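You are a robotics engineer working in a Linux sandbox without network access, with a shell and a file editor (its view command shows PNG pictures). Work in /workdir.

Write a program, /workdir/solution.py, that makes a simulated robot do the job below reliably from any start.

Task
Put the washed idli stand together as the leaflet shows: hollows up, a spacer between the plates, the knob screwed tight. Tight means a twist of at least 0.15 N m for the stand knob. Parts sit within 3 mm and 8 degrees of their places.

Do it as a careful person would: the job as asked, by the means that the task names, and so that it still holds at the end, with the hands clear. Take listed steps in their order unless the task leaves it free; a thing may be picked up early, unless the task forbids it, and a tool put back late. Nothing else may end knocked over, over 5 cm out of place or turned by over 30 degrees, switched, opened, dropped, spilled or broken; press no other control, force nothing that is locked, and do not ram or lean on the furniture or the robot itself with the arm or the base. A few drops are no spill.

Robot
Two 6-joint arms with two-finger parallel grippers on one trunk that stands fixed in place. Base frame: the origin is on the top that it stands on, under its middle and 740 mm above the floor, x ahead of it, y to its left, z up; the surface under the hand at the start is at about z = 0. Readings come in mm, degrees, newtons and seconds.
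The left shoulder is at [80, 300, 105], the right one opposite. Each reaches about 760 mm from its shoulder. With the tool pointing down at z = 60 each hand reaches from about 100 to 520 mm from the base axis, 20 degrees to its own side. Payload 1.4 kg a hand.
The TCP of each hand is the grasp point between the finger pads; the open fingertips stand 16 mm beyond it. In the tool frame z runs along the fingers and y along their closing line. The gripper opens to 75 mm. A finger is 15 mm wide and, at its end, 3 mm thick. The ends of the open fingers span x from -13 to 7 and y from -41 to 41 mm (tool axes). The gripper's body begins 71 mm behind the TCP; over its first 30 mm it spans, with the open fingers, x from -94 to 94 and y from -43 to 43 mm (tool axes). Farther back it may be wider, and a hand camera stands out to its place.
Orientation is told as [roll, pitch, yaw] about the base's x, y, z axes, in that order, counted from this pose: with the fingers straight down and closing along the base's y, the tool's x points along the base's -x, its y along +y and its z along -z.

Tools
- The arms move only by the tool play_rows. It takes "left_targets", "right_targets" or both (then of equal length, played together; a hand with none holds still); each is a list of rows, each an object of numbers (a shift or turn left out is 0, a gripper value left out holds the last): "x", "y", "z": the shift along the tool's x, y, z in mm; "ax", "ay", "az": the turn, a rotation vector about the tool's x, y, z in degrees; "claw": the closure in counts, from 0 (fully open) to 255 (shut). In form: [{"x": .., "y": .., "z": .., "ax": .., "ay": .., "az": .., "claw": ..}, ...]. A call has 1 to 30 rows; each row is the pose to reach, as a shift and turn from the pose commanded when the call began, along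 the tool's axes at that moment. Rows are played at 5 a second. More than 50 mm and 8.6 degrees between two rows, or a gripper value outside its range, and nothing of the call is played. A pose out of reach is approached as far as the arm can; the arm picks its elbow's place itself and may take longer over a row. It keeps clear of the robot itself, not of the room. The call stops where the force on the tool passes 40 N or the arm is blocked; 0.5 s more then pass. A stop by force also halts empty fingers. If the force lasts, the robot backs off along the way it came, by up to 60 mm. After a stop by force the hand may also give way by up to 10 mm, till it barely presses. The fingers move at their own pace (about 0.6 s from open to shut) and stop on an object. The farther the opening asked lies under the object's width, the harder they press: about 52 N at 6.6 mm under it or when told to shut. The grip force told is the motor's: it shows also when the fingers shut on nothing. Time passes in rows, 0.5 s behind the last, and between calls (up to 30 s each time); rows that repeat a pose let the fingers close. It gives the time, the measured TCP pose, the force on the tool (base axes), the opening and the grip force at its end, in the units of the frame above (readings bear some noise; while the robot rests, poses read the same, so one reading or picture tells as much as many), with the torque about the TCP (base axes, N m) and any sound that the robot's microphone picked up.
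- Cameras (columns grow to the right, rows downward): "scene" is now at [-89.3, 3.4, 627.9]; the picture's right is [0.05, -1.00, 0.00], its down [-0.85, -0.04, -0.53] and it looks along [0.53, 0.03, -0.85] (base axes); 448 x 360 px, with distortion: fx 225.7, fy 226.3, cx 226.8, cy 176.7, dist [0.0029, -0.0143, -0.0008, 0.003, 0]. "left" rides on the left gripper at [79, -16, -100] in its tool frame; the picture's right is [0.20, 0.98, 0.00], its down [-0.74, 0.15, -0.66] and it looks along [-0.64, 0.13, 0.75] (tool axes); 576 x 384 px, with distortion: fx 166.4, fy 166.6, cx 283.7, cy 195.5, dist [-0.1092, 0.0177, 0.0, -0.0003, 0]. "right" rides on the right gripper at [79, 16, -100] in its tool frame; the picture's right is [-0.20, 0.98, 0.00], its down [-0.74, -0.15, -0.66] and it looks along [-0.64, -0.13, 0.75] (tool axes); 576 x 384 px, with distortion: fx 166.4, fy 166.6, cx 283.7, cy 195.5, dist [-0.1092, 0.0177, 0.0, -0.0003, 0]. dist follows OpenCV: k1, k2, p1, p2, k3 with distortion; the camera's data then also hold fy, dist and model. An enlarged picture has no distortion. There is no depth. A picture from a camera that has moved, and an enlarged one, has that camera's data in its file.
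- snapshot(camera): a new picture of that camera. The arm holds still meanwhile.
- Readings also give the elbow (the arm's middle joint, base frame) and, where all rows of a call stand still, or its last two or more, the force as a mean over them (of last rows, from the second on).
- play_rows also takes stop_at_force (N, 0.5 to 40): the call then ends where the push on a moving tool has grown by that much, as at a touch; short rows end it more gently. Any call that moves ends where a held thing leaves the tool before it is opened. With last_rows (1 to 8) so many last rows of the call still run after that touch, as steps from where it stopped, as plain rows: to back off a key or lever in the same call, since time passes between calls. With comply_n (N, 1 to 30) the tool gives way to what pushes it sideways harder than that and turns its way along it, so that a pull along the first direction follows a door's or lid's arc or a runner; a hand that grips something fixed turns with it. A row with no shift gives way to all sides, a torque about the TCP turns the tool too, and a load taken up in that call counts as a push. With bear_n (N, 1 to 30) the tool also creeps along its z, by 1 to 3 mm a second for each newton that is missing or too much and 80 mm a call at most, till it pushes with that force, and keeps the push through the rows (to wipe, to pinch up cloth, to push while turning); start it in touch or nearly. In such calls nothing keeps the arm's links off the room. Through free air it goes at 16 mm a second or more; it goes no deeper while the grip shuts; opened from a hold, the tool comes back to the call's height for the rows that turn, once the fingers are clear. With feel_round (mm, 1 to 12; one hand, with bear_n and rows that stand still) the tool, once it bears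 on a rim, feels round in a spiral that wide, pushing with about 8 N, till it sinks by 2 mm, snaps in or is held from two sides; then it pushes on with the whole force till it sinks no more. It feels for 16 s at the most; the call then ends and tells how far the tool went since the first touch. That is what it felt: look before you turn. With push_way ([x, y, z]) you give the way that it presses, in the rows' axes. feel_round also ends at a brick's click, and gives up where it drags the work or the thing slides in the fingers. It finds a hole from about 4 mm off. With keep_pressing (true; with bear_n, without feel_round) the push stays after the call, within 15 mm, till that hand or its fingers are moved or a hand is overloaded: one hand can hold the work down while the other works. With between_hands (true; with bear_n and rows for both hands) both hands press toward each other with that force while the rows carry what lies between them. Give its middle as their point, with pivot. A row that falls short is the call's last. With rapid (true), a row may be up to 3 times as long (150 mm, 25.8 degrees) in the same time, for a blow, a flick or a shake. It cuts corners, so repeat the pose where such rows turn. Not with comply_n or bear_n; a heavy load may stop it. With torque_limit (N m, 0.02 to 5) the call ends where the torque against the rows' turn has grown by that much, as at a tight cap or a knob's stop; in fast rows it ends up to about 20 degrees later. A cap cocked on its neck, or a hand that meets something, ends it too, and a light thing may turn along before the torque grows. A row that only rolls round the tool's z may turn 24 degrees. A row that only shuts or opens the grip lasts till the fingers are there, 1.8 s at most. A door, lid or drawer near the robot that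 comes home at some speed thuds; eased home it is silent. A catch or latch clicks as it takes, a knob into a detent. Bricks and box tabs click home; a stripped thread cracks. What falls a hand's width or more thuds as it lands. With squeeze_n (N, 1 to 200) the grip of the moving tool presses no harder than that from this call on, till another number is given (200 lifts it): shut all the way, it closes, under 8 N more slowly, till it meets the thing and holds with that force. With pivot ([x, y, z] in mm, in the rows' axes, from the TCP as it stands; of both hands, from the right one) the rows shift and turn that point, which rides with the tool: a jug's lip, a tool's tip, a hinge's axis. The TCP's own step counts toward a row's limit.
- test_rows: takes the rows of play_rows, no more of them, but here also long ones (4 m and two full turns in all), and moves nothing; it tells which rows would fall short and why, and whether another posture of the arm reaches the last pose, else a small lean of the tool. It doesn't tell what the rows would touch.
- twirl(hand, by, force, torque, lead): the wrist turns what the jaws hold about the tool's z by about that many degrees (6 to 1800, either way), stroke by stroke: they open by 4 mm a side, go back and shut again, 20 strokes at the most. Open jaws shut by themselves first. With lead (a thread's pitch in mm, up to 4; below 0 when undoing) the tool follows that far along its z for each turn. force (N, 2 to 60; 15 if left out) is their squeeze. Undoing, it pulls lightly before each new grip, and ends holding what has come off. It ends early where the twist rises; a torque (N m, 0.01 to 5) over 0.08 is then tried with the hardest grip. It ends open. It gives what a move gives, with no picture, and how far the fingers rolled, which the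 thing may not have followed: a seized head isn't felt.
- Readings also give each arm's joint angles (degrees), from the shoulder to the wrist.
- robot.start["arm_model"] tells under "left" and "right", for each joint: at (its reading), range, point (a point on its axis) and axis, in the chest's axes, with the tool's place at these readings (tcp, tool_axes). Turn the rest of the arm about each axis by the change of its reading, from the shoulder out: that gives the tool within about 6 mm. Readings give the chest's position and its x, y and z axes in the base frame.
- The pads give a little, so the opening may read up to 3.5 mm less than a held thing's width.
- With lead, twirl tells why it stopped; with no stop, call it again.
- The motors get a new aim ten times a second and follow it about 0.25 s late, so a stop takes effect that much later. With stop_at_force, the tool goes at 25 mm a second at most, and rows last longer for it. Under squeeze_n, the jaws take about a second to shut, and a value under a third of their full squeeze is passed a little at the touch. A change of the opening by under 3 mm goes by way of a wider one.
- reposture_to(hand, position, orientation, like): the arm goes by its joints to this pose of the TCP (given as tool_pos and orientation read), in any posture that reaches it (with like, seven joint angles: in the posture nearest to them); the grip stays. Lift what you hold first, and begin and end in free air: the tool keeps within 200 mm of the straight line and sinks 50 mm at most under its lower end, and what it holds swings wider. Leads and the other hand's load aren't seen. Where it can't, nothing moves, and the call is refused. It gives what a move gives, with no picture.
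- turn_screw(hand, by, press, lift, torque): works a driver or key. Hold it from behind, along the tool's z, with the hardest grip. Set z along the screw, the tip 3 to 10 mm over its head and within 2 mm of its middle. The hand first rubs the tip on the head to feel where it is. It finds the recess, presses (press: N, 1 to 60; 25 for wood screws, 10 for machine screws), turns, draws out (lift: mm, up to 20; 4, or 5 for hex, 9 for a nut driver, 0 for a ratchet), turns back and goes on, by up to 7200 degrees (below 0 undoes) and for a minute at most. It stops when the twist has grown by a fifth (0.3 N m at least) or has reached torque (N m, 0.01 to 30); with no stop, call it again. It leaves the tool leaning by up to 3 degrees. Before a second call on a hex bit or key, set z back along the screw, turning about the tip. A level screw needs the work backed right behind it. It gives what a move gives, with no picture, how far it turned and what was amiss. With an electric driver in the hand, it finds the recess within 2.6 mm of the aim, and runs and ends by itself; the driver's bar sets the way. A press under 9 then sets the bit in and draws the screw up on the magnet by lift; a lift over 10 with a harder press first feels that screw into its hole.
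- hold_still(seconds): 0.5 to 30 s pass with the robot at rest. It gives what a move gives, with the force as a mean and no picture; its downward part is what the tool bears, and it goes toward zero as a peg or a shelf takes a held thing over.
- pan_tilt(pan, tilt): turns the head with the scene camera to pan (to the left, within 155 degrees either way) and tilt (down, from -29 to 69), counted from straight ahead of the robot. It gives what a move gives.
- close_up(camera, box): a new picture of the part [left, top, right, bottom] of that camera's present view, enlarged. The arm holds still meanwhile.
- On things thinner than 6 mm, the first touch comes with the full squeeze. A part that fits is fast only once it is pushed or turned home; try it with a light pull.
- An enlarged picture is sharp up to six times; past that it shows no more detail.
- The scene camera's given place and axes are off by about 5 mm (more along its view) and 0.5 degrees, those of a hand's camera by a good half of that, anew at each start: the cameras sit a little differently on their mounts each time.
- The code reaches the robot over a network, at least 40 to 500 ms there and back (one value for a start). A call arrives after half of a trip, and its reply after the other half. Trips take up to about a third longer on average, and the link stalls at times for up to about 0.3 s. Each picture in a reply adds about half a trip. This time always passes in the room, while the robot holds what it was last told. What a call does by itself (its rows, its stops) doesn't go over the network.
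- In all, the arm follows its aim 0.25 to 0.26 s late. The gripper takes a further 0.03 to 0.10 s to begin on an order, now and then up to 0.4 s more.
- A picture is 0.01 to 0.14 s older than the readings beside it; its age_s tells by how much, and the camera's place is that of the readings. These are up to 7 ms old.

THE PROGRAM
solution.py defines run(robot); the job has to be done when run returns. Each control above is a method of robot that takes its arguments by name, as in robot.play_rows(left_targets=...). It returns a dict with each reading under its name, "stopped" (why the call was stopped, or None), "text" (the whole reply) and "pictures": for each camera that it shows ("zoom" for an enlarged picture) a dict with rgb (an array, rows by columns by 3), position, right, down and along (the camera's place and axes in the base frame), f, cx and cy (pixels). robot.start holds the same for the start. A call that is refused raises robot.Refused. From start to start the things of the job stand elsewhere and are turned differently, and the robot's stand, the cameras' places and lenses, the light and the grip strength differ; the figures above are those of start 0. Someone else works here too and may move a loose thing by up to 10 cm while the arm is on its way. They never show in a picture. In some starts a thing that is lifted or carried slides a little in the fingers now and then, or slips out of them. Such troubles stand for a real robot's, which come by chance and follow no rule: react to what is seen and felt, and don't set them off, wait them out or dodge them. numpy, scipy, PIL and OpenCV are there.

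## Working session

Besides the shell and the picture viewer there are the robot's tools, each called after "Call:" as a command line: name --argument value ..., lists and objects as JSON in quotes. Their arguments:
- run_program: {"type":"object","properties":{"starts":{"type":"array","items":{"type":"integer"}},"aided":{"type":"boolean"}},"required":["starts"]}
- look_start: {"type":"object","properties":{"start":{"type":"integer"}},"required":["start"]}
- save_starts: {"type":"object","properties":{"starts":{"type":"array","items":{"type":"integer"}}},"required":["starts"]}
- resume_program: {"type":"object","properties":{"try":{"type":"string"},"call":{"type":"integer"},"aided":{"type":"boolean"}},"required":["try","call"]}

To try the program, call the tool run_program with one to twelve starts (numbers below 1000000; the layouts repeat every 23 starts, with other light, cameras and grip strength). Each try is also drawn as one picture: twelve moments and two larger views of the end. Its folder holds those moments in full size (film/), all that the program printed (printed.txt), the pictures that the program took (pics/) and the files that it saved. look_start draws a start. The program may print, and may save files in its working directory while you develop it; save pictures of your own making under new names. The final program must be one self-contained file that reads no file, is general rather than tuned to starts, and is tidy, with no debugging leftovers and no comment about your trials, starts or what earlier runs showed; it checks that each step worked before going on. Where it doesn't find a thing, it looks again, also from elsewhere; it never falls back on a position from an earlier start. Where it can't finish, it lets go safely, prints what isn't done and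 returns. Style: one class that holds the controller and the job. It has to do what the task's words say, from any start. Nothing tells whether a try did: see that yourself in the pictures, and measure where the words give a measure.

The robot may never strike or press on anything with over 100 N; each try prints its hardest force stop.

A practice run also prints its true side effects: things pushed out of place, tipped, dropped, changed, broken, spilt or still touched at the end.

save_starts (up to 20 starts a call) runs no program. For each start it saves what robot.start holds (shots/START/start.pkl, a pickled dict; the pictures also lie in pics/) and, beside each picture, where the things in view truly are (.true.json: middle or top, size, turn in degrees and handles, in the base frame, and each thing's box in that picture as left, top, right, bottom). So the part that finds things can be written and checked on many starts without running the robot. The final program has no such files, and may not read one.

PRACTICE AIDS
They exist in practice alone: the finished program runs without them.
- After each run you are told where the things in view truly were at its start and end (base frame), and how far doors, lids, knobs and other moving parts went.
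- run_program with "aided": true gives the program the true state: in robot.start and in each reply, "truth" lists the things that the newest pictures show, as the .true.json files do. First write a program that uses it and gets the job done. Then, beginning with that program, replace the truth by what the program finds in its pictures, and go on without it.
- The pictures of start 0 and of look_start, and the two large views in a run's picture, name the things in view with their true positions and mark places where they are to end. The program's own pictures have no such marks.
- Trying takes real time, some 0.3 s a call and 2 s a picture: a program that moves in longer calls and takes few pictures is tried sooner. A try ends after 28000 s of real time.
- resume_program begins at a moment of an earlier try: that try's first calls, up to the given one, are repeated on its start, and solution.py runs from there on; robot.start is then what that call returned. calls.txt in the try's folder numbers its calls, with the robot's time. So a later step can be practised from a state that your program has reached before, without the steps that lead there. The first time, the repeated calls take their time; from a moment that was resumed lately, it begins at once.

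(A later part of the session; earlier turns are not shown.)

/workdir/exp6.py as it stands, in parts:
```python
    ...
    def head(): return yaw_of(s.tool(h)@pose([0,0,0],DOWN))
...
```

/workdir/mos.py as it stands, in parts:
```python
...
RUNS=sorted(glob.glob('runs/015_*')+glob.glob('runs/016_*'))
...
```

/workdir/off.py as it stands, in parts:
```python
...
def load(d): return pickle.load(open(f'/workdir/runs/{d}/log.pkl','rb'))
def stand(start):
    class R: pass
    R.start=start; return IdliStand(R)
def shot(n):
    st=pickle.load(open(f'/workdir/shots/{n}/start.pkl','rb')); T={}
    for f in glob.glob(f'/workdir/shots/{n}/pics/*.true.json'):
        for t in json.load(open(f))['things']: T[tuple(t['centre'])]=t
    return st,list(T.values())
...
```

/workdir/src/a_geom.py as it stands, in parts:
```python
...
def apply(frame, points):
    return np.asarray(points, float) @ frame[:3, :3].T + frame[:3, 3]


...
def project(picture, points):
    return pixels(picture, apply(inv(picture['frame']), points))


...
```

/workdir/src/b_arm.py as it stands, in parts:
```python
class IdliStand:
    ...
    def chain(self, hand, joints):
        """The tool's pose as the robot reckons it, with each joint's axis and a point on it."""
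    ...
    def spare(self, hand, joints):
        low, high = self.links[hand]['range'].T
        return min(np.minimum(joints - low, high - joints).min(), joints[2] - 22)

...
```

```bash
cd /workdir && cat src/d_plate.py src/g_carry.py
```

```text
    # ---- finding plates ----

    @staticmethod
    def dark_spots(picture, size):
        """The middles of small dark ellipses of up to about size pixels across."""
        grey = cv2.GaussianBlur(picture['grey'], (0, 0), 0.7)
        width = 2 * int(np.clip(size, 4, 25)) + 1
        around = cv2.morphologyEx(grey, cv2.MORPH_CLOSE, cv2.getStructuringElement(cv2.MORPH_ELLIPSE, (width, width)))
        count, labels, boxes, middles = cv2.connectedComponentsWithStats((grey < 0.6 * around).astype(np.uint8))
        spots = []
        for index in range(1, count):
            x, y, w, h, area = boxes[index]
            if 4 <= area <= width ** 2 and min(x, y) > 0 and x + w < grey.shape[1] and y + h < grey.shape[0]:
                spread = np.linalg.eigvalsh(np.cov(np.nonzero(labels[y:y + h, x:x + w] == index)) + np.eye(2) / 12)
                if area > 0.88 * 4 * np.pi * np.sqrt(spread.prod()) and spread[1] < 30 * spread[0]:
                    spots.append(middles[index])
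        return np.array(spots).reshape(-1, 2)

    @staticmethod
    def centre_spots(picture, plate, holes, spots):
        """Moves each spot to the weighted middle of its steam hole."""
        grid = np.stack(np.meshgrid(*[np.linspace(-4.5, 4.5, 31)] * 2), -1)
        radius = np.linalg.norm(grid, axis=2)
        border = (radius > 3.7) & (radius < 4.6)
        terms = np.dstack([grid, np.ones_like(radius)])
        centred = []
        for hole, spot in zip(holes, spots):
            scale = project(picture, apply(plate, hole + np.eye(3)[:2])) - project(picture, apply(plate, hole))
            for _ in range(3):
                patch = sample(picture['grey'], spot + grid @ scale)
                deck = terms @ np.linalg.lstsq(terms[border], patch[border], rcond=None)[0]
                weight = np.clip(0.85 - patch / np.maximum(deck, 1), 1e-9, 0.4) * (radius < 4)
                spot = spot + (grid * weight[..., None]).sum(axis=(0, 1)) / weight.sum() @ scale
            centred.append(spot)
        return np.array(centred)

    def fit_plate(self, picture, spots, guess):
        """The pose of a plate from its steam holes, beginning at guess, and the number of holes; or None."""
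        plate = guess
        for reach in (7, 6, 4, 2, 1.2):
            flat = on_plane(picture, inv(plate) @ picture['frame'], spots, 0)
            distance = np.linalg.norm(STEAM_HOLES[:, None] - flat, axis=2)
            nearest = distance.argmin(axis=1)
            seen = (distance.min(axis=1) < reach) & (distance.argmin(axis=0)[nearest] == np.arange(12))
            if seen.sum() < 5:
                return None
            holes, places = STEAM_HOLES[seen], spots[nearest[seen]]
            plate = nudge(guess, least_squares(
                lambda step: np.r_[(project(picture, apply(nudge(guess, step), holes)) - places).ravel(), step[3:] / 8],
                np.zeros(6), loss='soft_l1').x)
        places = self.centre_spots(picture, plate, holes, places)
        fit = least_squares(lambda step: (project(picture, apply(nudge(plate, step), holes)) - places).ravel(),
                            np.zeros(6), loss='cauchy', f_scale=0.2)
        good = np.linalg.norm(fit.fun.reshape(-1, 2), axis=1) < 0.6
        groups = len(set(np.flatnonzero(seen)[good] // 3))
        return (nudge(plate, fit.x), int(good.sum())) if good.sum() >= 6 and groups >= 3 else None

    def find_plates(self, picture, near, reach):
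        """All plates whose middles lie within reach of the frame near and about parallel to it."""
        camera = inv(near) @ picture['frame']
        spots = self.dark_spots(picture, 7 * picture['f'] / max(np.linalg.norm(camera[:3, 3]) - 70, 60))
        model = STEAM_HOLES[:, 0] + 1j * STEAM_HOLES[:, 1]
        plates = []
        while len(spots) >= 6:
            flat = on_plane(picture, camera, spots, 0) @ [1, 1j, 0]
            spots, flat = spots[abs(flat) < reach + 90], flat[abs(flat) < reach + 90]
            span = model[3:] - model[:3, None]
            turn = (flat - flat[:, None]) / span[..., None, None]
            middle = flat[:, None] - turn * model[:3, None, None, None]
            likely = (abs(abs(turn) - 1) < 0.22) & (abs(middle) < reach)
            turn, middle = turn[likely], middle[likely]
            if not len(turn):
                break
            miss = np.array([abs((turn * hole + middle)[:, None] - flat).min(axis=1) for hole in model])
            fits = []
            for index in np.argsort(-np.exp(-(miss / 4) ** 2).sum(axis=0))[:6]:
                place = camera[:3, 3] + ([middle[index].real, middle[index].imag, 0] - camera[:3, 3]) / abs(turn[index])
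                fit = self.fit_plate(picture, spots, near @ pose(place, rot([0, 0, np.angle(turn[index], True)])))
                fits += [fit] if fit else []
                if fit and fit[1] >= 9:
                    break
            if not fits:
                break
            plate = max(fits, key=lambda fit: fit[1])[0]
            plates.append(turned(plate, -90 * round(yaw_of(inv(near) @ plate) / 90)))
            spots = spots[np.linalg.norm(on_plane(picture, inv(plates[-1]) @ picture['frame'], spots, 0), axis=1) > 75]
        return plates

    def see_plate(self, camera, near, reach=30.0):
        """Looks at the plate that should be about at the frame near. Returns its pose, or None."""
        picture = self.look(camera, apply(near, ring(72 + reach / 3)))
        plates = self.find_plates(picture, near, reach)
        return min(plates, key=lambda plate: np.linalg.norm(gap(plate, near)[:3]), default=None)

    # ---- calibration ----

    def level_head(self):
        """Corrects the scene camera's height and lean, so that the plates on the trays lie level."""
        seen = [inv(self.camera('scene')) @ plate for plate in self.loose['plate']]

        def corrected(step):
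            return nudge(self.head, np.array([0, 0, step[0], step[1], step[2], 0]))

        def misses(step):
            plates = np.array([corrected(step) @ plate for plate in seen])
            return np.r_[(plates[:, 2, 3] - TRAY_FLOOR - DECK) / 0.3, np.degrees(plates[:, :2, 2]).ravel() / 0.1]

        step = least_squares(misses, np.zeros(3), loss='soft_l1').x
        step = least_squares(misses, step, loss='cauchy').x
        self.head_error = inv(self.head) @ corrected(step)
        self.loose['plate'] = [self.camera('scene') @ plate for plate in seen]

    def view_posture(self, hand, point, turn, tilt, lean, distance):
        """A posture from which the hand's camera sees the point beside the fingers, or None."""
        axes = attitude(self.bearing(hand, point) + turn, tilt, lean)
        place = point - axes @ (distance * np.array([-0.25, 0, 0.97]) + self.mount[hand][:3, 3])
        joints = self.solve(hand, pose(place, axes), spare=4)
        if joints is None or self.clearance(hand, joints, self.hull(hand, 20), self.obstacles()) < 35:
            return None
        return joints

    def calibrate(self, hand):
        """Finds the errors of an arm and its camera from views of plates that the scene camera has placed."""
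        views = []
        seat = self.links[hand]['point'][0]
        plates = sorted(self.loose['plate'], key=lambda plate: apart(plate[:3, 3], seat))[:3]
        self.claw(hand, 16)
        for index, turn, tilt, lean in ((0, -75, 12, 0), (0, -30, 35, 0), (0, 0, 3, 0), (0, 75, 12, 0), (1, 60, 20, -15),
                                        (1, 0, 35, 0), (1, -10, 5, 12), (1, -70, 20, 10), (2, 0, 35, 0), (0, 35, 25, 15)):
            plate = plates[index % len(plates)]
            joints = next(filter(lambda found: found is not None, (
                self.view_posture(hand, plate[:3, 3], turn * part, tilt + more, lean, distance)
                for part, more, distance in ((1, 0, 200), (1, 8, 200), (0.6, 8, 220), (0.6, 12, 260)))), None)
            if joints is None:
                continue
            self.travel(hand, joints, margin=35)
            picture = self.look(hand, apply(plate, ring(92)))
            for seen in self.find_plates(picture, plate, 35)[:1]:
                views.append((picture['joints'], plate @ inv(seen) @ picture['frame']))
        spread = np.array([10, 10, 5, 0.4, 0.8, 0.5, 0.4, 0.6, 0.6, 3, 3, 4,
                           0.01, 0.15, 0.15, 0.4, 0.4, 0.01, 3, 3, 5, 0.3, 0.3, 0.3])
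        usual = np.zeros(24)
        usual[15:17] = 0.4
        noise = np.array([0.3, 0.3, 0.3, 0.08, 0.08, 0.08])

        def misses(error):
            return np.r_[np.ravel([gap(camera, self.true_camera(hand, joints, error)) / noise
                                   for joints, camera in views]), (error - usual) / spread]

        fit = least_squares(misses, usual, loss='soft_l1', f_scale=2.0, x_scale=spread)
        self.error[hand] = fit.x
        worst = np.abs(fit.fun[:-24]).reshape(-1, 6).max(axis=1, initial=0)
        return len(views) >= 5 and np.sum(worst > 5) <= 1

    # ---- carrying parts ----

    def top_plate(self):
        return self.stack[(len(self.stack) - 1) // 2 * 2]

    def seat(self, kind):
        """Where the next part belongs on the stand."""
        if not self.stack:
            return pose([*self.foot[:2], COLLAR_TOP + MOUTH[kind]])
        below = self.top_plate()
        height = below[2, 3] + MOUTH[kind] + (2 * BELOW['spacer'] if kind == 'plate' else 0)
        return pose([*self.foot[:2], height], rot([0, 0, yaw_of(below) + 45]))

    @staticmethod
    def grips(kind):
        """The ways to hold a part, as poses of the tool in its frame, each with its tilt."""
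        for tilt in (14, 22, 30, 38) if kind == 'plate' else (22, 30, 38):
            axes = attitude(0, tilt)
            if kind == 'plate':
                yield from ((tilt, pose([0, side * 78, 7.5] - axes @ [2.5, 0, 11], axes)) for side in (-1, 1))
            else:
                yield tilt, pose([0, 0, 8 if kind == 'spacer' else 9] - axes @ [1.5, 0, 9], axes)

    def ease(self, hand, tool, rise, hull, obstacles):
        """A score for how well the arm works between this pose and one higher by rise; -inf if it cannot."""
        heading = yaw_of(tool @ pose([0, 0, 0], DOWN))
        if abs(wrap(heading - self.bearing(hand, tool[:3, 3]), 360)) > 115:
            return -np.inf
        high = self.solve(hand, shifted(tool, rise * UP), spare=3)
        low = None if high is None else self.solve(hand, tool, high, spare=3)
        if low is None:
            return -np.inf
        room = min(self.clearance(hand, joints, hull, obstacles, floor=3) for joints in (low, high))
        if room < 2.5:
            return -np.inf
        spare = min(self.spare(hand, joints) for joints in (low, high))
        return min(spare, 12) / 8 + min(room, 20) / 10 - (low[5] / 90) ** 2 - ((low[4] - 90) / 50) ** 2

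    def plan(self, hand, kind, part, target, on_stand):
        """The best grip for carrying a part to target: its score, the grip and the part's pose at the end."""
        rise = ROD_TOP + 14 + BELOW[kind] - target[2, 3] if on_stand else 45
        period = 9 if kind == 'plate' and on_stand and self.stack else 1
        hull = self.hull(hand, WIDTH[kind] + 16)
        around_part = self.obstacles([part])
        around_target = self.obstacles([part, self.foot] if on_stand else [part])
        away = (target - self.head)[:2, 3] / apart(target[:3, 3], self.head[:3, 3])
        steps = np.arange(36)
        best = -np.inf, None, None
        for tilt, grip in self.grips(kind):
            tools = [turned(target, 10 * step) @ grip for step in steps]
            puts = np.array([self.ease(hand, tool, rise, hull, around_target) for tool in tools])
            if kind == 'plate':
                puts += [np.clip((tool - target)[:2, 3] @ away / 40, -2, 0.5) for tool in tools]
            if puts.max() == -np.inf:
                continue
            picks = np.array([self.ease(hand, turned(part, 10 * step) @ grip, 45, hull, around_part) for step in steps])
            scores = np.where((steps[:, None] - steps) % period, -np.inf, picks[:, None] + puts - tilt / 25)
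            pick, put = np.unravel_index(scores.argmax(), scores.shape)
            if scores.max() > best[0]:
                best = scores.max(), turned(np.eye(4), 10 * pick) @ grip, turned(target, 10 * (put - pick))
        return best

    def reach(self, hand, goal, **options):
        stopped = self.line(hand, goal, **options)
        if stopped:
            raise Mishap(f'the {hand} hand was stopped: {stopped}')

    def fly(self, hand, goal):
        joints = self.solve(hand, goal, spare=0.5)
        if joints is None:
            raise Mishap(f'the {hand} arm cannot reach where it should')
        self.travel(hand, joints)

    def holds(self, hand, kind):
        return -2.5 < self.reading[hand + '_opening'] - WIDTH[kind] < 3

    def carried(self, hand):
        """The pose of the part in the hand."""
        return self.tool(hand) @ self.held[hand][1]

    def bring(self, hand, goal):
        """The tool's pose that has the part in the hand at goal."""
        return goal @ inv(self.held[hand][1])

    def pick(self, hand, kind, part, grip):
        """Takes a loose part and lifts it."""
        self.claw(hand, WIDTH[kind] + 14)
        self.fly(hand, shifted(part @ grip, 45 * UP))
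        seen = self.see(kind, hand, part)
        if seen is None or np.abs(gap(seen, part)).max() > 8:
            raise Mishap(f'the {kind} is no longer where it was')
        goal = seen @ grip
        self.reach(hand, shifted(goal, 18 * UP))
        self.settle(hand, shifted(goal, 16 * UP), within=1.2, tries=2)
        self.reach(hand, shifted(goal, 2 * UP), stride=5, stop_at_force=14)
        self.settle(hand, goal, within=1.0, tries=3)
        seen = self.see(kind, hand, seen)
        if seen is None or np.abs(gap(seen @ grip, self.tool(hand))).max() > 4:
            raise Mishap(f'the {kind} is not between the fingers')
        self.claw(hand, 0)
        if not self.holds(hand, kind):
            raise Mishap(f'the fingers missed the {kind}')
        self.held[hand] = kind, inv(self.tool(hand)) @ seen
        self.loose[kind] = [other for other in self.loose[kind] if other is not part]
        self.reach(hand, shifted(goal, 35 * UP))
        self.check_grip(hand)

    def check_grip(self, hand):
        """Makes sure that the part is still held, and measures how it sits in the fingers."""
        kind = self.held[hand][0]
        if not self.holds(hand, kind):
            self.held[hand] = None
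            raise Mishap(f'the {kind} slipped out of the fingers')
        for camera in ('scene', hand) if kind == 'plate' else (hand,):
            seen = self.see(kind, camera, self.carried(hand))
            if seen is not None:
                self.held[hand] = kind, inv(self.tool(hand)) @ seen
                return
        raise Mishap(f'the {kind} cannot be made out in the fingers')

    def locate_stand(self, *cameras):
        """Measures the stand's place with the first camera that sees it. Returns whether one did."""
        for camera in cameras:
            if self.stack:
                seen = self.see('plate', camera, self.top_plate())
            else:
                seen = self.see('foot', camera, pose(self.foot))
            if seen is not None:
                if self.stack:
                    self.stack[(len(self.stack) - 1) // 2 * 2] = seen
                self.foot = seen[:3, 3] * [1, 1, 0]
                return True
        return False

    def thread(self, hand, kind, target):
        """Brings the held part over the rod and lowers its bore onto the tip."""
        def over(height):
            return self.bring(hand, pose([*self.foot[:2], ROD_TOP + MOUTH[kind] + height], target[:3, :3]))

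        self.fly(hand, over(BELOW[kind] - MOUTH[kind] + 14))
        self.check_grip(hand)
        for _ in range(4):
            self.settle(hand, over(7), within=1.5, tries=2)
            if kind != 'plate' and not self.locate_stand(hand, 'scene'):
                raise Mishap('the stand is no longer where it was')
            self.check_grip(hand)
            self.settle(hand, over(3), within=0.7)
            for height in (-1, -5, -10):
                self.reach(hand, over(height), stride=2)
            self.check_grip(hand)
            if self.carried(hand)[2, 3] < ROD_TOP + MOUTH[kind] - 5:
                return
            self.reach(hand, over(14), stride=5)
        raise Mishap(f'the {kind} does not go onto the rod')

    def lower(self, hand, kind, target):
        """Slides the threaded part down to its seat and lets go of it."""
        def level(height):
            return self.bring(hand, pose([*self.foot[:2], target[2, 3] + height], target[:3, :3]))

        way = self.carried(hand)[2, 3] - target[2, 3]
        for height in np.linspace(way, 5, int(way / 20) + 2)[1:]:
            self.reach(hand, level(height), stride=6)
        self.check_grip(hand)
        self.settle(hand, level(1), within=1.2, tries=3)
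        self.claw(hand, WIDTH[kind] + 14)
        self.held[hand] = None
        self.reach(hand, shifted(self.tool(hand), (30 if kind == 'plate' else way + 20) * UP))
```

```bash
cd /workdir && cat src/dev.py exp5.py exp6.py exp7.py off.py mos.py t2.py mkres.py ls_log.py; nproc; ls runs shots | head -80
```

```text
import pickle
np.set_printoptions(precision=2,suppress=True,linewidth=170)
class Dev(IdliStand):
    log=[]; calls=[]; tag=''
    def enlarge(self,name,box):
        p=super().enlarge(name,box)
        self.log.append(dict(tag=self.tag,cam=name,n=self.robot._n,pic={k:v for k,v in p.items() if k not in('colour','grey')},truth=self.truth,head_error=self.head_error,
            tool={h:self.tool(h) for h in HANDS},held=dict(self.held),foot=self.foot,stack=list(self.stack)))
        return p
    truth=None
    def call(self,control,**k):
        r=super().call(control,**k); self.truth=r.get('truth',self.truth)
        self.calls.append((self.robot._n,control,k,{a:b for a,b in r.items() if a not in('pictures','truth')}))
        if r['stopped']: print('  STOP',self.robot._n,control,r['stopped'])
        snd=[l for l in r['text'].split('\n') if 'sound' in l or 'heard' in l or 'microphone' in l]
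        if snd: print('  SND',self.robot._n,snd)
        return r
    def tr(self,n): return [t for t in (self.truth or self.robot.start['truth']) if n in t['name']]
    def save(self): pickle.dump(dict(log=self.log,start=self.robot.start,error=self.error,calls=self.calls),open('log.pkl','wb'))
    def show(self,h,tag=''):
        r=self.reading; T=self.tool(h); print(' ',self.robot._n,tag,r['time'],T[:3,3],'F',r[h+'_ft_force'],'T',r[h+'_torque'],'op',r[h+'_opening'],r[h+'_grasp_force'])
class D(Dev):
    off={}
    def see(s,kind,camera,near,reach=30.):
        s.tag=kind+':'+s.phase
        if kind=='plate':
            P=s.see_plate(camera,near,reach)
            if P is not None:
                t=min(s.tr('plate'),key=lambda t:np.linalg.norm(s.mine(t)-P[:3,3]),default=None)
                if t is not None and s.phase=='thread' and camera!='scene': s.off[camera]=P[:3,3]-s.mine(t); print('   off',s.off[camera])
            return P
        s.look(camera,apply(near,np.r_[ring(70),ring(10,135)] if kind=='foot' else np.r_[ring(WIDTH[kind]+2,-BELOW[kind]),ring(WIDTH[kind]+2,BELOW[kind])]))
        s.log[-1]['near']=near
        ts=s.tr(kind)
        if not ts: return near
        t=min(ts,key=lambda t:np.linalg.norm(s.mine(t)-near[:3,3])); p=s.mine(t)
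        if kind=='foot': return pose(p*[1,1,0])
        if np.linalg.norm(p-near[:3,3])>15: print('  far',t); return near
        if s.phase=='thread': p=p+s.off.get(camera,0)
        print('   ',kind,p-near[:3,3],t['tilt'])
        return pose(p,near[:3,:3])
    def mine(s,t):
        c=np.polyval(s.k,t['centre'][0]+1j*t['centre'][1]); return np.array([c.real,c.imag,t['centre'][2]+(1.7 if 'plate' in t['name'] else -0.4 if 'knob' in t['name'] else 0)])
def run(robot):
    s=D(robot)
    try: go(s)
    finally: s.save()
def go(s):
    for h in HANDS: s.park(h)
    s.call('snapshot',camera='scene'); T=s.truth
    tr=lambda n:[t for t in T if n in t['name']]
    tp=[np.array(t['centre'],float) for t in tr('plate')]
    s.loose['plate']=[s.see_plate('scene',pose(p)) for p in tp]; s.level_head()
    s.k=np.polyfit(np.array(tp)@[1,1j,0],np.array([p[:3,3] for p in s.loose['plate']])@[1,1j,0],1); s.error['k']=s.k
    s.foot=s.mine(tr('foot')[0])*[1,1,0]
    for n in('spacer','knob'): s.loose[n]=[pose(s.mine(t)) for t in tr(n)]
    for h in HANDS: print(s.calibrate(h)); s.park(h)
    for kind in ORDER:
        s.phase='stand'; s.locate_stand('scene'); seat=s.seat(kind)
        hands=HANDS if kind!='knob' else ('right',)
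        (sc,grip,target),h,part=max(((s.plan(h,kind,p,seat,True),h,p) for p in s.loose[kind] for h in hands if apart(p[:3,3],s.links[h]['point'][0])<600),key=lambda e:e[0][0])
        print(s.robot._n,kind,h,part[:3,3],'score %.1f tilt %.0f'%(sc,180-slope(grip)))
        s.phase='pick'; s.pick(h,kind,part,grip); s.show(h,'lifted')
        s.phase='thread'
        if kind=='knob': break
        s.thread(h,kind,target); s.show(h,'threaded')
        s.lower(h,kind,target); s.stack.append(target); s.show(h,'let go')
        s.phase='seated'
        if kind=='spacer': s.see(kind,h,target)
        s.park(h)
        P=s.see(kind,'scene',target); print('seated',gap(P,target))
        s.stack[-1]=P
    over=lambda z: s.bring(h,pose([*s.foot[:2],ROD_TOP+19.5+z],target[:3,:3]))
    s.fly(h,over(14)); s.settle(h,over(7),1.5,2); s.locate_stand(h); s.check_grip(h); s.settle(h,over(3),0.7); s.show(h,'over')
    s.error['state']=dict(n=s.robot._n,held=dict(s.held),foot=s.foot,stack=s.stack,head_error=s.head_error,target=target,off=s.off)
    for z in (0,-2,-4,-6,-8,-10):
        s.line(h,over(z),stride=2); s.show(h,s.carried(h)[2,3]-19.5)
        if s.carried(h)[2,3]-19.5-131-z>3.5: break
    s.see('knob',h,s.carried(h))
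def run(robot):
    Dev.see=lambda s,k,c,n: s.see_plate(c,n)
    s=restore(Dev,robot)
    try: go(s)
    finally: s.save()
def go(s):
    h='right'; s.tag='screw'
    PAD=np.array([1.5,0,9])
    def pad(): return apply(s.tool(h),PAD)
    def head(): return yaw_of(s.tool(h)@pose([0,0,0],DOWN))
    def arc(to,end,tilt=22,step=7.5,**o):
        a=wrap(to-head(),360); T=s.tool(h); R=attitude(to,tilt); n=int(abs(a)/step)+1; q=s.joints(h); Q=[]; p=pad(); h0=head()
        for i in range(1,n+1):
            R=attitude(h0+a*i/n,tilt); q=s.solve(h,pose(p+(end-p)*i/n-R@PAD,R),q,spare=-1); Q.append(q)
        return s.play(h,Q,**o)
    def tt(): return [(t['centre'],t['yaw'],t['tilt']) for t in s.truth if t['centre'][2]>100 and 'leaf' not in t['name']]
    def sh(tag): r=s.reading; T=s.tool(h); print(tag,pad(),'ln %.1f'%np.degrees(T[2,1]),r[h+'_ft_force'],r[h+'_torque'],r[h+'_opening'],r[h+'_grasp_force'])
    s.locate_stand(h); b=s.bearing(h,s.foot); z=113.7+28.5
    def spin(a,dz=0):
        K=pose(pad()); st=s.line(h,shifted(turned(K,a),dz*UP)@inv(K)@s.tool(h)); s.locate_stand(h); sh('%.1f %.1f'%(head(),yaw_of(s.top_plate())))
    for press in (28,40):
        arc(b+22,np.r_[s.foot[:2],z]); R=attitude(b+22,22); s.settle(h,pose(np.r_[s.foot[:2],z]-R@PAD,R),1,2); s.claw(h,0,squeeze_n=200); sh('shut')
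        s.line(h,shifted(s.tool(h),-press*UP),stride=4); sh('press'); s.locate_stand(h); print(tt())
        for i in range(8): spin(-6)
        print(tt())
        s.line(h,shifted(s.tool(h),press*UP),stride=4); sh('relax'); s.claw(h,45); sh('open'); s.locate_stand(h); print(tt())
def run(robot):
    s=Dev(robot)
    try: go(s)
    finally: s.save()
def go(s):
    for h in HANDS: s.park(h)
    r=s.call('snapshot',camera='scene'); T=s.truth; s.error['T']=T; s.error['snap']=r['pictures']['scene']
    s.tag='tile'
    rows=pixels(s.lens['scene'],apply(inv(s.camera('scene')),[[570,0,20],[-10,0,0]]))[:,1]; print(rows)
    for top in np.linspace(rows[0]-8,rows[1]+8-90,2):
        for left in np.linspace(0,448-112,5): s.enlarge('scene',[left,top,left+112,top+90])
    for t in T:
        c=np.array(t['centre'],float)
        if 'spacer' in t['name'] or 'knob' in t['name']: s.tag=t['name']; s.look('scene',[c])
        if 'foot' in t['name']: s.tag='foot'; s.look('scene',c*[1,1,0]+np.r_[ring(70),ring(10,135)])
    print([(t['centre'],t['tilt']) for t in T if 'spacer' in t['name']])
import sys,pickle,glob,json,time,numpy as np
exec(''.join(open(f).read() for f in sorted(glob.glob('/workdir/src/[a-z]_*.py'))))
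np.set_printoptions(precision=2,suppress=True,linewidth=190)
def load(d): return pickle.load(open(f'/workdir/runs/{d}/log.pkl','rb'))
def stand(start):
    class R: pass
    R.start=start; return IdliStand(R)
def shot(n):
    st=pickle.load(open(f'/workdir/shots/{n}/start.pkl','rb')); T={}
    for f in glob.glob(f'/workdir/shots/{n}/pics/*.true.json'):
        for t in json.load(open(f))['things']: T[tuple(t['centre'])]=t
    return st,list(T.values())
def prep(p):
    p=dict(p); p['colour']=p['rgb'].astype(np.float32); p['grey']=p['colour'].mean(2); return p
def montage(ims,cols,sc=1.,labels=None,out='v/m.png'):
    w,h=int(576*sc),int(384*sc); M=np.zeros((h*((len(ims)+cols-1)//cols),w*cols,3),np.uint8)
    for i,im in enumerate(ims):
        k=min(w/im.shape[1],h/im.shape[0]); im=cv2.resize(np.ascontiguousarray(im),None,fx=k,fy=k,interpolation=cv2.INTER_AREA if k<1 else cv2.INTER_CUBIC)[:h,:w].copy()
        if labels: cv2.putText(im,str(labels[i]),(2,12),0,0.4,(255,255,0),1)
        M[h*(i//cols):h*(i//cols)+im.shape[0],w*(i%cols):w*(i%cols)+im.shape[1]]=im
    cv2.imwrite(out,M[...,::-1])
from off import *
RUNS=sorted(glob.glob('runs/015_*')+glob.glob('runs/016_*'))
def mosaic(tiles,low=(-30,-760),high=(620,700),step=0.8):
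    eye=tiles[0]['frame'][:3,3]; f=(eye[2]-12)/step
    size=int((high[1]-low[1])/step),int((high[0]-low[0])/step)
    view={'frame':pose(eye,np.array([[0,-1.,0],[-1,0,0],[0,0,-1]])),'f':f,'cx':(high[1]-eye[1])/step,'cy':(high[0]-eye[0])/step}
    K=lambda p:np.array([[p['f'],0,p['cx']],[0,p['f'],p['cy']],[0,0,1]])
    tot=np.zeros((size[1],size[0],4),np.float32)
    for t in tiles:
        H=K(view)@view['frame'][:3,:3].T@t['frame'][:3,:3]@np.linalg.inv(K(t))
        h,w=t['grey'].shape; wt=np.outer(np.minimum(np.arange(h),np.arange(h)[::-1]),np.minimum(np.arange(w),np.arange(w)[::-1])).astype(np.float32)[...,None]
        tot+=cv2.warpPerspective(np.dstack([t['colour']*wt,wt]),H,size)
    view['colour']=tot[...,:3]/np.maximum(tot[...,3:],1e-6); view['grey']=view['colour'].mean(2); view['rgb']=view['colour'].clip(0,255).astype(np.uint8)
    return view
if __name__=='__main__':
    ims=[]
    for r in [RUNS[i] for i in (2,11,9,22)]:
        L=load(r[5:]); t=[prep(e['pic']) for e in L['log'] if e['tag']=='tile']; print(t[0]['rgb'].shape,t[0]['f'],t[0]['frame'][:3,3]); v=mosaic(t); ims.append(v['rgb'])
    cv2.imwrite('v/m.png',np.vstack(ims[:2])[...,::-1])
from mos import *
ims=[]
for i,r in enumerate(RUNS):
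    L=load(r[5:]); t=[prep(e['pic']) for e in L['log'] if e['tag']=='tile']; v=mosaic(t,(-30,-900),(620,900))
    g=cv2.GaussianBlur(v['colour'],(0,0),1.5); ok=cv2.erode((v['grey']>1).astype(np.uint8),np.ones((9,9)))>0
    b=np.log((g[...,2]+1)/(g[...,1]+1)); rows=slice(int((620-560)/.8),int((620-380)/.8))
    d=np.abs(np.gradient(np.log(g.mean(2)+1),axis=1))*ok; prof=np.median(d[rows],axis=0); y=900-np.arange(len(prof))*.8
    T=L['error']['T']; py=[t['centre'][1] for t in T if 'plate' in t['name']]; sy=[t['centre'][1] for t in T if 'spacer' in t['name']]
    wl=y[np.argmax(prof*(y>max(py)+140))]; wr=y[np.argmax(prof*(y<min(py)-140))]
    lf=[t for t in T if 'leaf' in t['name']][0]
    print(i,'walls %.0f %.0f'%(wl,wr),'beyond plates %.0f %.0f'%(wl-max(py),min(py)-wr),'spacers %.0f %.0f'%(wl-max(sy),min(sy)-wr),lf['centre'][:2],L['start']['head pan, tilt'],round(L['start']['pictures']['scene']['f']))
    if i in (11,22,9,2,8,14): ims.append(L['error']['snap']['rgb'])
montage(ims,3,1.05)
from off import *
import base64,zlib
L=load(sys.argv[1]); st={k:v for k,v in L['start'].items()}
st['pictures']={k:dict(v,rgb=np.zeros_like(v['rgb'])) for k,v in st['pictures'].items()}
blob=base64.b64encode(zlib.compress(pickle.dumps((st,L['error'])))).decode()
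open('exp_res.py','w').write(f'''import base64,zlib
def restore(cls,robot):
    st,err=pickle.loads(zlib.decompress(base64.b64decode("{blob}")))
    now=robot.start; robot.start=st; s=cls(robot); s.reading=now; s.error=err
    for k,v in err['state'].items(): setattr(s,k,v)
    return s
'''+open(sys.argv[2]).read())
from off import *
L=load(sys.argv[1]); es=[e for e in L['log'] if any(e['tag'].startswith(t) for t in sys.argv[2].split(','))]
print(len(es)); es=es[int(sys.argv[3]):int(sys.argv[4])]
montage([e['pic']['rgb'] for e in es],int(sys.argv[5]),float(sys.argv[6]),[f"{e['n']} {e['cam']} {e['tag']}" for e in es])
2
runs:
002_start1
004_start0
005_start0
006_start0
006_start1
006_start2
007_start21
008_start1
009_start1
010_start1
010_start2
010_start3
010_start5
011_start5
012_start5
013_start5
014_start5
015_start23
015_start24
015_start25
015_start26
015_start27
015_start28
015_start29
015_start30
015_start31
015_start32
015_start33
015_start34
016_start35
016_start36
016_start37
016_start38
016_start39
016_start40
016_start41
016_start42
016_start43
016_start44
016_start45

shots:
0
1
10
11
12
13
14
15
16
17
18
19
2
20
21
22
3
4
5
6
7
8
9
```

```bash
cd /workdir && sed -i '/lf=\[t for t in T/d; s/,lf\[.centre.\]\[:2\]//' t2.py && python3 t2.py
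```

```text
0 walls 598 -594 beyond plates 167 288 spacers 128 127 [2.9, 55.7] 228
1 walls 543 -589 beyond plates 218 187 spacers 151 103 [-6.1, 50.0] 216
2 walls 578 -592 beyond plates 220 217 spacers 56 165 [3.8, 60.1] 239
3 walls 556 -608 beyond plates 231 244 spacers 402 57 [-6.2, 61.5] 221
4 walls 612 -635 beyond plates 176 318 spacers 444 251 [6.1, 57.6] 224
5 walls 535 -586 beyond plates 175 168 spacers 157 73 [-6.2, 54.1] 208
6 walls 635 -704 beyond plates 335 227 spacers 205 528 [-5.3, 65.3] 199
7 walls 535 -611 beyond plates 185 165 spacers 171 87 [-5.3, 56.5] 202
8 walls 526 -594 beyond plates 188 169 spacers 156 108 [-8.3, 54.3] 226
9 walls 729 -435 beyond plates 159 167 spacers 479 345 [9.7, 50.6] 211
10 walls 714 -549 beyond plates 294 233 spacers 224 135 [2.6, 59.7] 232
11 walls 428 900 beyond plates 191 -1374 spacers 173 -1558 [-15.0, 49.8] 232
12 walls 609 -623 beyond plates 279 239 spacers 250 169 [-1.7, 58.8] 201
13 walls 666 -655 beyond plates 378 163 spacers 619 85 [-12.3, 56.2] 201
14 walls 692 -637 beyond plates 217 356 spacers 188 289 [9.0, 52.7] 220
15 walls 548 -613 beyond plates 257 197 spacers 109 163 [-4.8, 46.2] 208
16 walls 598 -588 beyond plates 242 205 spacers 52 463 [1.1, 59.3] 216
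17 walls 534 -710 beyond plates 209 285 spacers 173 209 [-9.6, 55.3] 218
18 walls 643 -618 beyond plates 219 347 spacers 68 130 [1.0, 57.3] 219
19 walls 541 -604 beyond plates 218 179 spacers 57 114 [-6.0, 54.7] 234
20 walls 614 -543 beyond plates 189 206 spacers 63 165 [6.3, 56.2] 234
21 walls 594 -584 beyond plates 176 209 spacers 206 71 [-1.8, 56.2] 213
22 walls 454 -703 beyond plates 198 198 spacers 192 74 [-10.7, 55.5] 216
```

View /workdir/v/m.png

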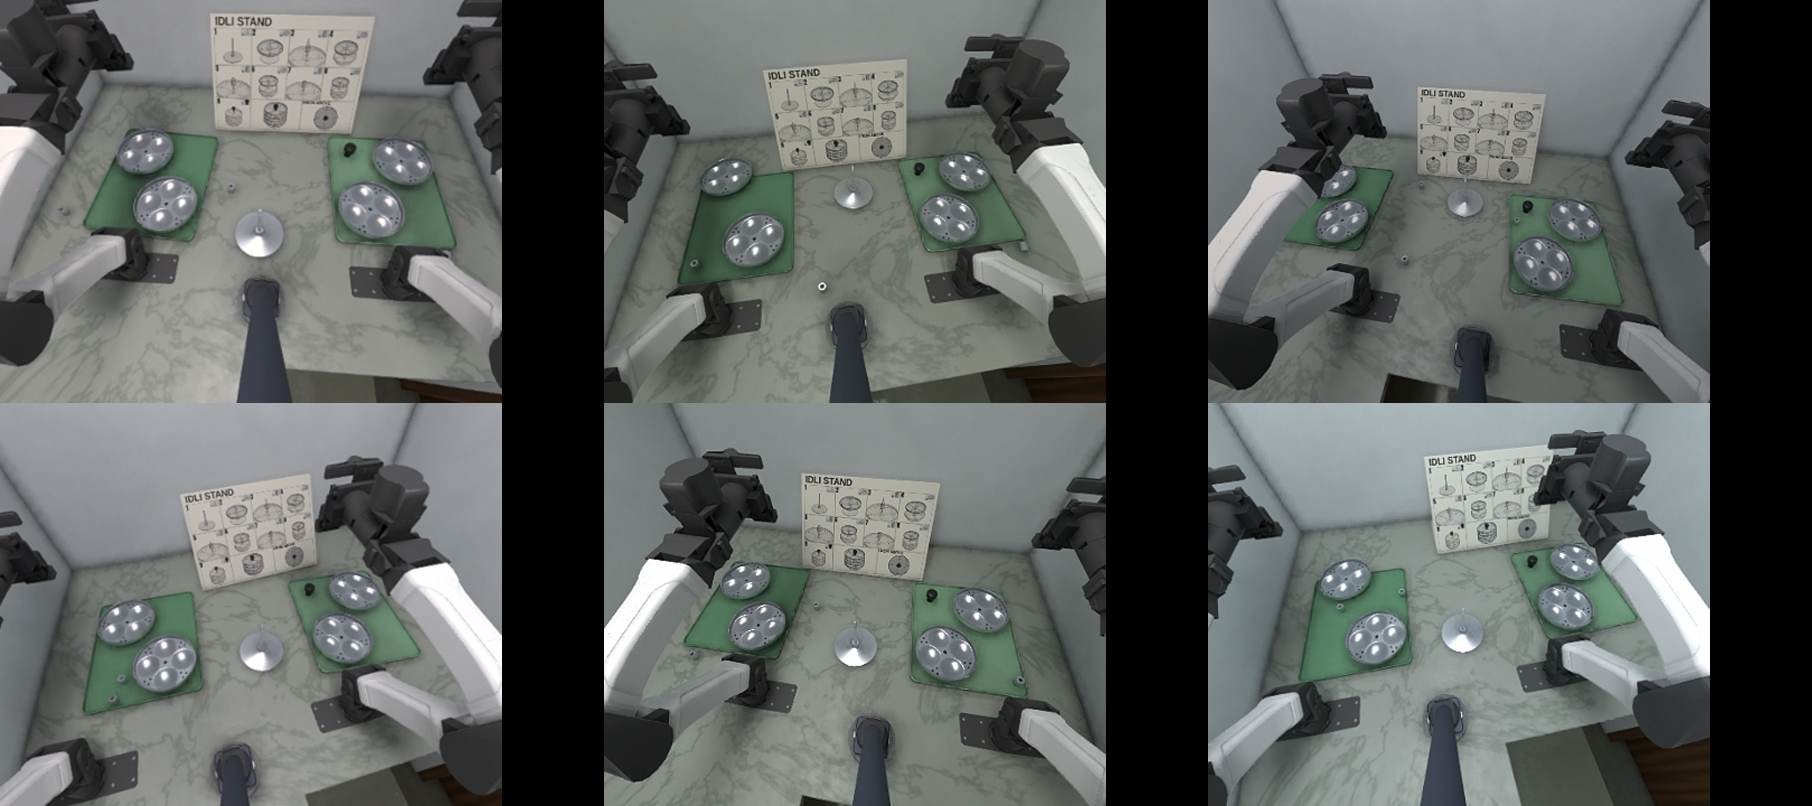

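```bash
cd /workdir && cat > t3.py <<'E'
from mos import *
ims=[];lab=[]
for i,r in enumerate(RUNS):
    L=load(r[5:])
    for e in L['log']:
        if 'spacer' in e['tag'] or 'knob' in e['tag']:
            t=[t for t in L['error']['T'] if t['name']==e['tag']]
            p=e['pic']; 
            cs=[project(p,np.array(x['centre'],float)) for x in t]
            c=min(cs,key=lambda c:np.hypot(c[0]-224,c[1]-179)).astype(int)
            im=cv2.getRectSubPix(p['rgb'],(110,110),(float(c[0]),float(c[1]))); ims.append(im); lab.append(f"{i}")
print(len(ims),set(t['name'] for t in L['error']['T']))
n=13; M=np.zeros((140*((len(ims)+n-1)//n),140*n,3),np.uint8)
for k,im in enumerate(ims):
    im=cv2.resize(im,(140,140),interpolation=cv2.INTER_CUBIC); cv2.putText(im,lab[k],(2,12),0,0.4,(255,255,0),1); M[140*(k//n):140*(k//n+1),140*(k%n):140*(k%n+1)]=im
cv2.imwrite('v/m.png',M[...,::-1])
print(L['error']['T'][0])
E
python3 t3.py
```

```text
92 {'green tray', 'light green tray', 'idli stand foot', 'stand knob', 'spacer sleeve', 'leaflet', 'idli plate'}
{'name': 'idli stand foot', 'centre': [216.0, -81.0, 65.0], 'size': [120.0, 120.0, 131.0], 'yaw': 83.0, 'tilt': 0, 'foot_top_z': [0.0, 131.0]}
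```

View /workdir/v/m.png

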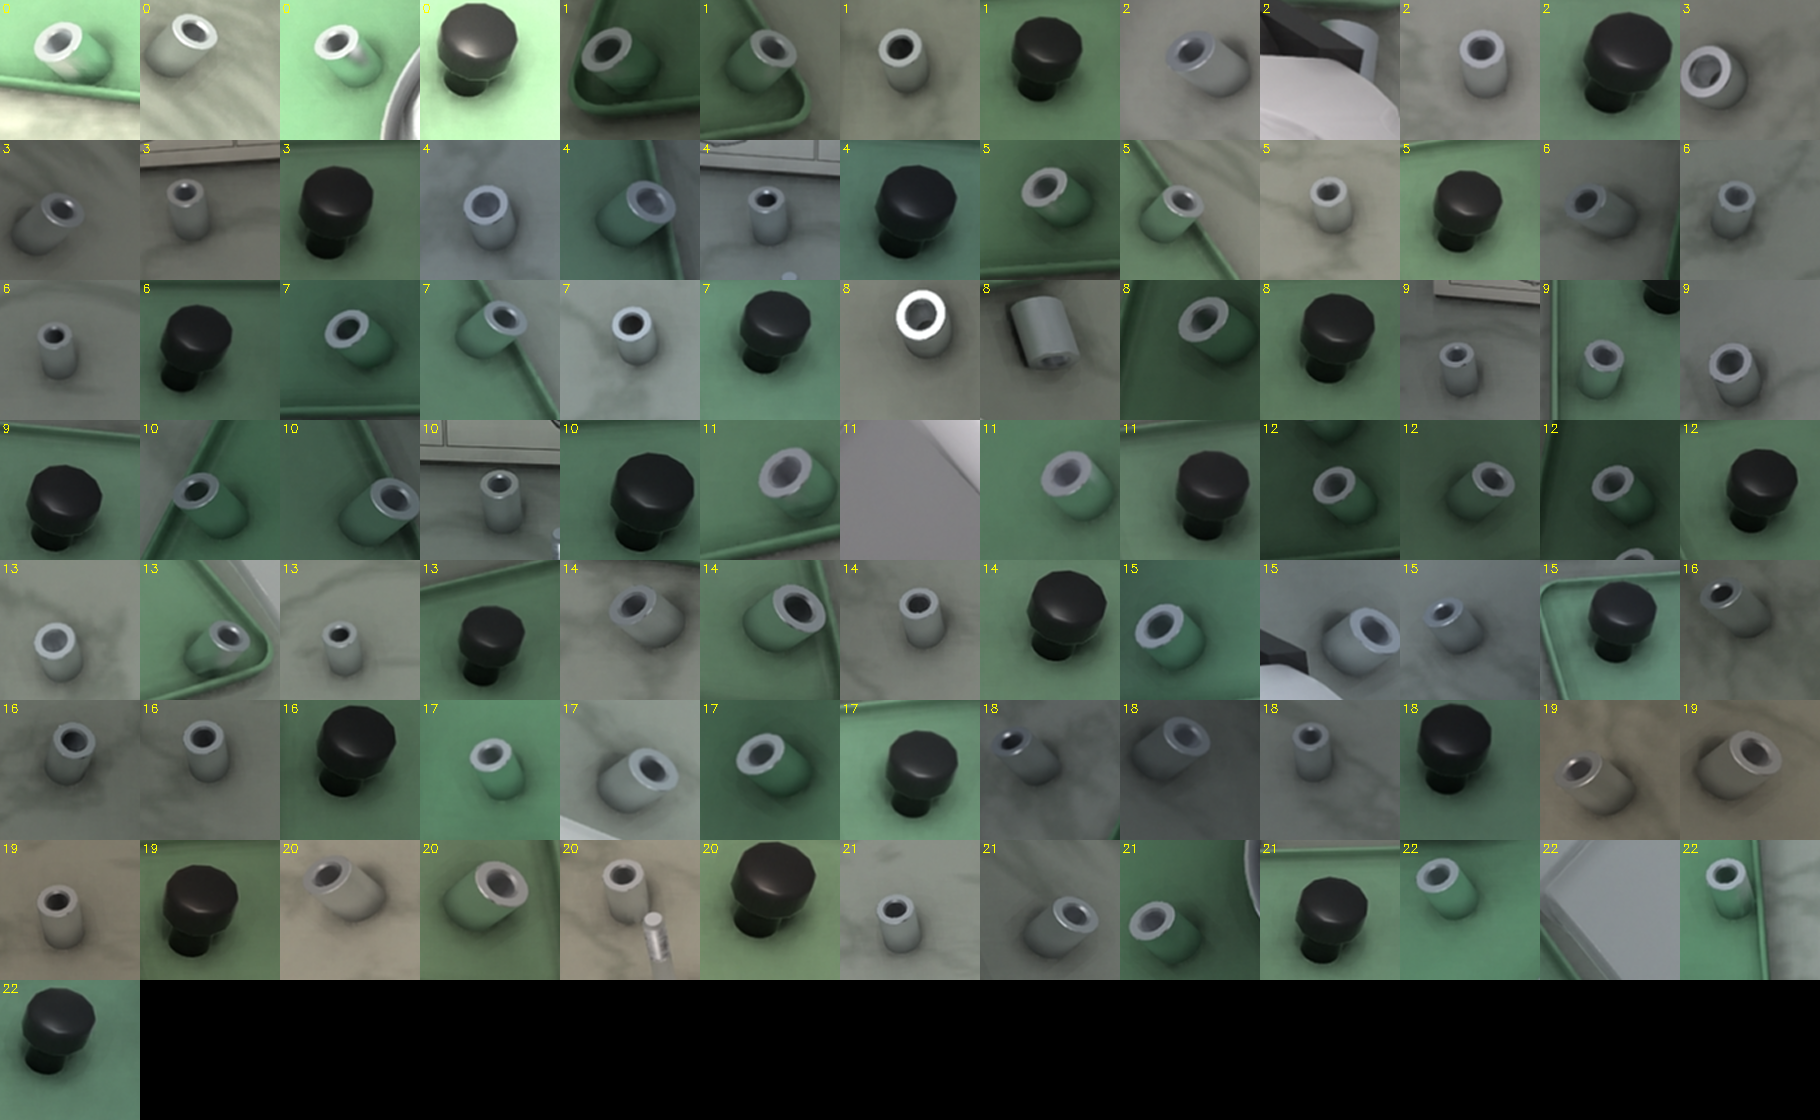

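```bash
cd /workdir && cat > t4.py <<'E'
from off import *
for n in range(23):
    st,T=shot(n); l=[t for t in T if 'leaf' in t['name']]
    print(n,[(t['centre'],t['size'],t['yaw'],t['tilt']) for t in l],'foot',[t['centre'][:2] for t in T if 'foot' in t['name']],'maxx sp',max([t['centre'] for t in T if 'spacer' in t['name']],default=0),'pl',max(t['centre'] for t in T if 'plate' in t['name']))
s=stand(shot(0)[0]); print(s.links['left']['range'])
eye=s.head[:3,3]
for q in ([0,-40,125,5,90,-90],[0,-50,70,0,90,0],[0,-50,80,-20,90,0],[0,-45,70,20,90,0],[0,-40,60,30,90,0],[0,-55,85,-10,90,0],[0,-45,75,0,90,0]):
    q=np.array(q,float); T,ax,pt=s.chain('left',q); P=np.vstack([pt[2:],apply(T,[[0,0,0],[79,-16,-100],[-94,0,-86]])])
    print(q,s.spare('left',q)); print('   ',[tuple(int(v) for v in p) for p in P]); print('   ',[tuple(int(v) for v in (eye+(p-eye)*eye[2]/(eye[2]-p[2]))[:2]) for p in P])
E
python3 t4.py
```

```text
0 [([646.0, 55.0, 133.0], [420.0, 193.0, 265.0], -89.0, 0)] foot [[442.0, 57.0]] maxx sp [330.0, -467.0, 12.0] pl [435.0, 431.0, 16.0]
1 [([651.0, -71.0, 133.0], [420.0, 193.0, 265.0], -89.0, 0)] foot [[304.0, -78.0]] maxx sp [251.0, 89.0, 12.0] pl [450.0, 325.0, 16.0]
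2 [([598.0, -38.0, 133.0], [420.0, 193.0, 265.0], -89.0, 0)] foot [[160.0, 13.0]] maxx sp [282.0, 96.0, 12.0] pl [400.0, -375.0, 16.0]
3 [([645.0, -50.0, 133.0], [420.0, 193.0, 265.0], -90.0, 0)] foot [[170.0, -24.0]] maxx sp [511.0, 74.0, 12.0] pl [450.0, 325.0, 16.0]
4 [([645.0, 50.0, 133.0], [420.0, 193.0, 265.0], -90.0, 0)] foot [[362.0, 124.0]] maxx sp [510.0, 168.0, 12.0] pl [404.0, 436.0, 16.0]
5 [([645.0, -50.0, 133.0], [420.0, 193.0, 265.0], -90.0, 0)] foot [[300.0, -93.0]] maxx sp [360.0, 81.0, 12.0] pl [439.0, 360.0, 16.0]
6 [([645.0, -75.0, 133.0], [420.0, 193.0, 265.0], -91.0, 0)] foot [[395.0, -74.0]] maxx sp [458.0, 41.0, 12.0] pl [408.0, -477.0, 16.0]
7 [([645.0, -50.0, 133.0], [420.0, 193.0, 265.0], -90.0, 0)] foot [[366.0, -127.0]] maxx sp [244.0, 75.0, 12.0] pl [426.0, 350.0, 16.0]
8 [([595.0, -50.0, 133.0], [420.0, 193.0, 265.0], -90.0, 0)] foot [[376.0, -60.0]] maxx sp [128.0, -486.0, 8.0] pl [490.0, 338.0, 15.0]
9 [([635.0, 76.0, 133.0], [420.0, 193.0, 265.0], -87.0, 0)] foot [[425.0, 83.0]] maxx sp [471.0, 250.0, 12.0] pl [435.0, 570.0, 16.0]
10 [([645.0, 50.0, 133.0], [420.0, 193.0, 265.0], -90.0, 0)] foot [[385.0, 74.0]] maxx sp [516.0, 120.0, 12.0] pl [519.0, 420.0, 15.0]
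11 [([635.0, -200.0, 133.0], [420.0, 193.0, 265.0], -86.0, 0)] foot [[260.0, -126.0]] maxx sp [284.0, -658.0, 12.0] pl [446.0, 237.0, 16.0]
12 [([645.0, -50.0, 133.0], [420.0, 193.0, 265.0], -90.0, 0)] foot [[185.0, -63.0]] maxx sp [237.0, 359.0, 16.0] pl [422.0, -384.0, 16.0]
13 [([650.0, -107.0, 133.0], [420.0, 193.0, 265.0], -91.0, 0)] foot [[273.0, -122.0]] maxx sp [449.0, 16.0, 12.0] pl [434.0, -492.0, 16.0]
14 [([595.0, 100.0, 133.0], [420.0, 193.0, 265.0], -90.0, 0)] foot [[225.0, 72.0]] maxx sp [336.0, 214.0, 12.0] pl [400.0, 475.0, 16.0]
15 [([645.0, -50.0, 133.0], [420.0, 193.0, 265.0], -90.0, 0)] foot [[261.0, -92.0]] maxx sp [433.0, 439.0, 12.0] pl [433.0, -416.0, 16.0]
16 [([596.0, -11.0, 133.0], [420.0, 193.0, 265.0], -90.0, 0)] foot [[169.0, 30.0]] maxx sp [333.0, 546.0, 12.0] pl [390.0, 356.0, 16.0]
17 [([603.0, -68.0, 133.0], [420.0, 193.0, 265.0], -90.0, 0)] foot [[155.0, -50.0]] maxx sp [372.0, 186.0, 16.0] pl [400.0, 325.0, 16.0]
18 [([650.0, 39.0, 133.0], [420.0, 193.0, 265.0], -90.0, 0)] foot [[307.0, 131.0]] maxx sp [459.0, 83.0, 12.0] pl [447.0, 424.0, 16.0]
19 [([645.0, -50.0, 133.0], [420.0, 193.0, 265.0], -90.0, 0)] foot [[403.0, -57.0]] maxx sp [407.0, 72.0, 12.0] pl [472.0, 323.0, 17.0]
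20 [([645.0, 50.0, 133.0], [420.0, 193.0, 265.0], -90.0, 0)] foot [[276.0, 134.0]] maxx sp [377.0, 179.0, 12.0] pl [450.0, 425.0, 16.0]
21 [([645.0, 0.0, 133.0], [420.0, 193.0, 265.0], -90.0, 0)] foot [[447.0, -85.0]] maxx sp [407.0, 124.0, 12.0] pl [450.0, -375.0, 16.0]
22 [([636.0, -260.0, 133.0], [420.0, 193.0, 265.0], -89.0, 0)] foot [[216.0, -81.0]] maxx sp [377.0, 80.0, 16.0] pl [466.0, 256.0, 17.0]
[[-148.  173.]
 [ -88.  118.]
 [   2.  175.]
 [ -88.   88.]
 [   2.  178.]
 [-118.  118.]]
[  0. -40. 125.   5.  90. -90.] 28.0
    [(-89, 300, 307), (148, 300, 388), (222, 300, 427), (258, 300, 388), (389, 344, 388), (289, 423, 372), (303, 250, 388)]
    [(-90, 584), (534, 780), (890, 934), (821, 780), (1164, 896), (840, 1034), (939, 649)]
[  0. -50.  70.   0.  90.   0.] 38.0
    [(-122, 300, 274), (-95, 300, 525), (-106, 300, 608), (-57, 300, 628), (28, 300, 736), (68, 284, 615), (-89, 300, 687)]
    [(-148, 530), (-124, 1819), (-655, 9559), (-131310, -1233486), (-772, -1717), (7678, 13820), (-89, -3123)]
[  0. -50.  80. -20.  90.   0.] 38.0
    [(-122, 300, 274), (-51, 300, 516), (-78, 300, 596), (-33, 300, 624), (33, 300, 745), (93, 284, 633), (-74, 300, 677)]
    [(-148, 530), (121, 1679), (136, 5943), (10061, 53508), (-741, -1576), (-20140, -30776), (-278, -3755)]
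[  0. -45.  70.  20.  90.   0.] 43.0
    [(-106, 300, 291), (-57, 300, 538), (-33, 300, 619), (19, 300, 616), (143, 300, 677), (128, 284, 551), (15, 300, 683)]
    [(-122, 557), (133, 2098), (3969, 21536), (5787, 16034), (-3015, -3728), (1694, 2302), (-1279, -3348)]
[  0. -40.  60.  30.  90.   0.] 38.0
    [(-89, 300, 307), (-62, 300, 557), (-31, 300, 635), (21, 300, 628), (149, 300, 678), (124, 284, 553), (23, 300, 695)]
    [(-90, 584), (150, 2663), (-4753, -23836), (-277243, -744580), (-3047, -3666), (1719, 2383), (-1139, -2756)]
[  0. -55.  85. -10.  90.   0.] 33.0
    [(-136, 300, 256), (-65, 300, 498), (-77, 300, 581), (-28, 300, 601), (57, 300, 709), (97, 284, 588), (-60, 300, 660)]
    [(-169, 504), (23, 1443), (66, 4024), (1338, 6985), (-1222, -2285), (2874, 4454), (-647, -5687)]
[  0. -45.  75.   0.  90.   0.] 43.0
    [(-106, 300, 291), (-36, 300, 533), (-33, 300, 617), (18, 300, 628), (121, 300, 719), (140, 284, 593), (-2, 300, 692)]
    [(-122, 557), (263, 1982), (3309, 18109), (-129297, -356568), (-1530, -2021), (4137, 5170), (-933, -2883)]
```

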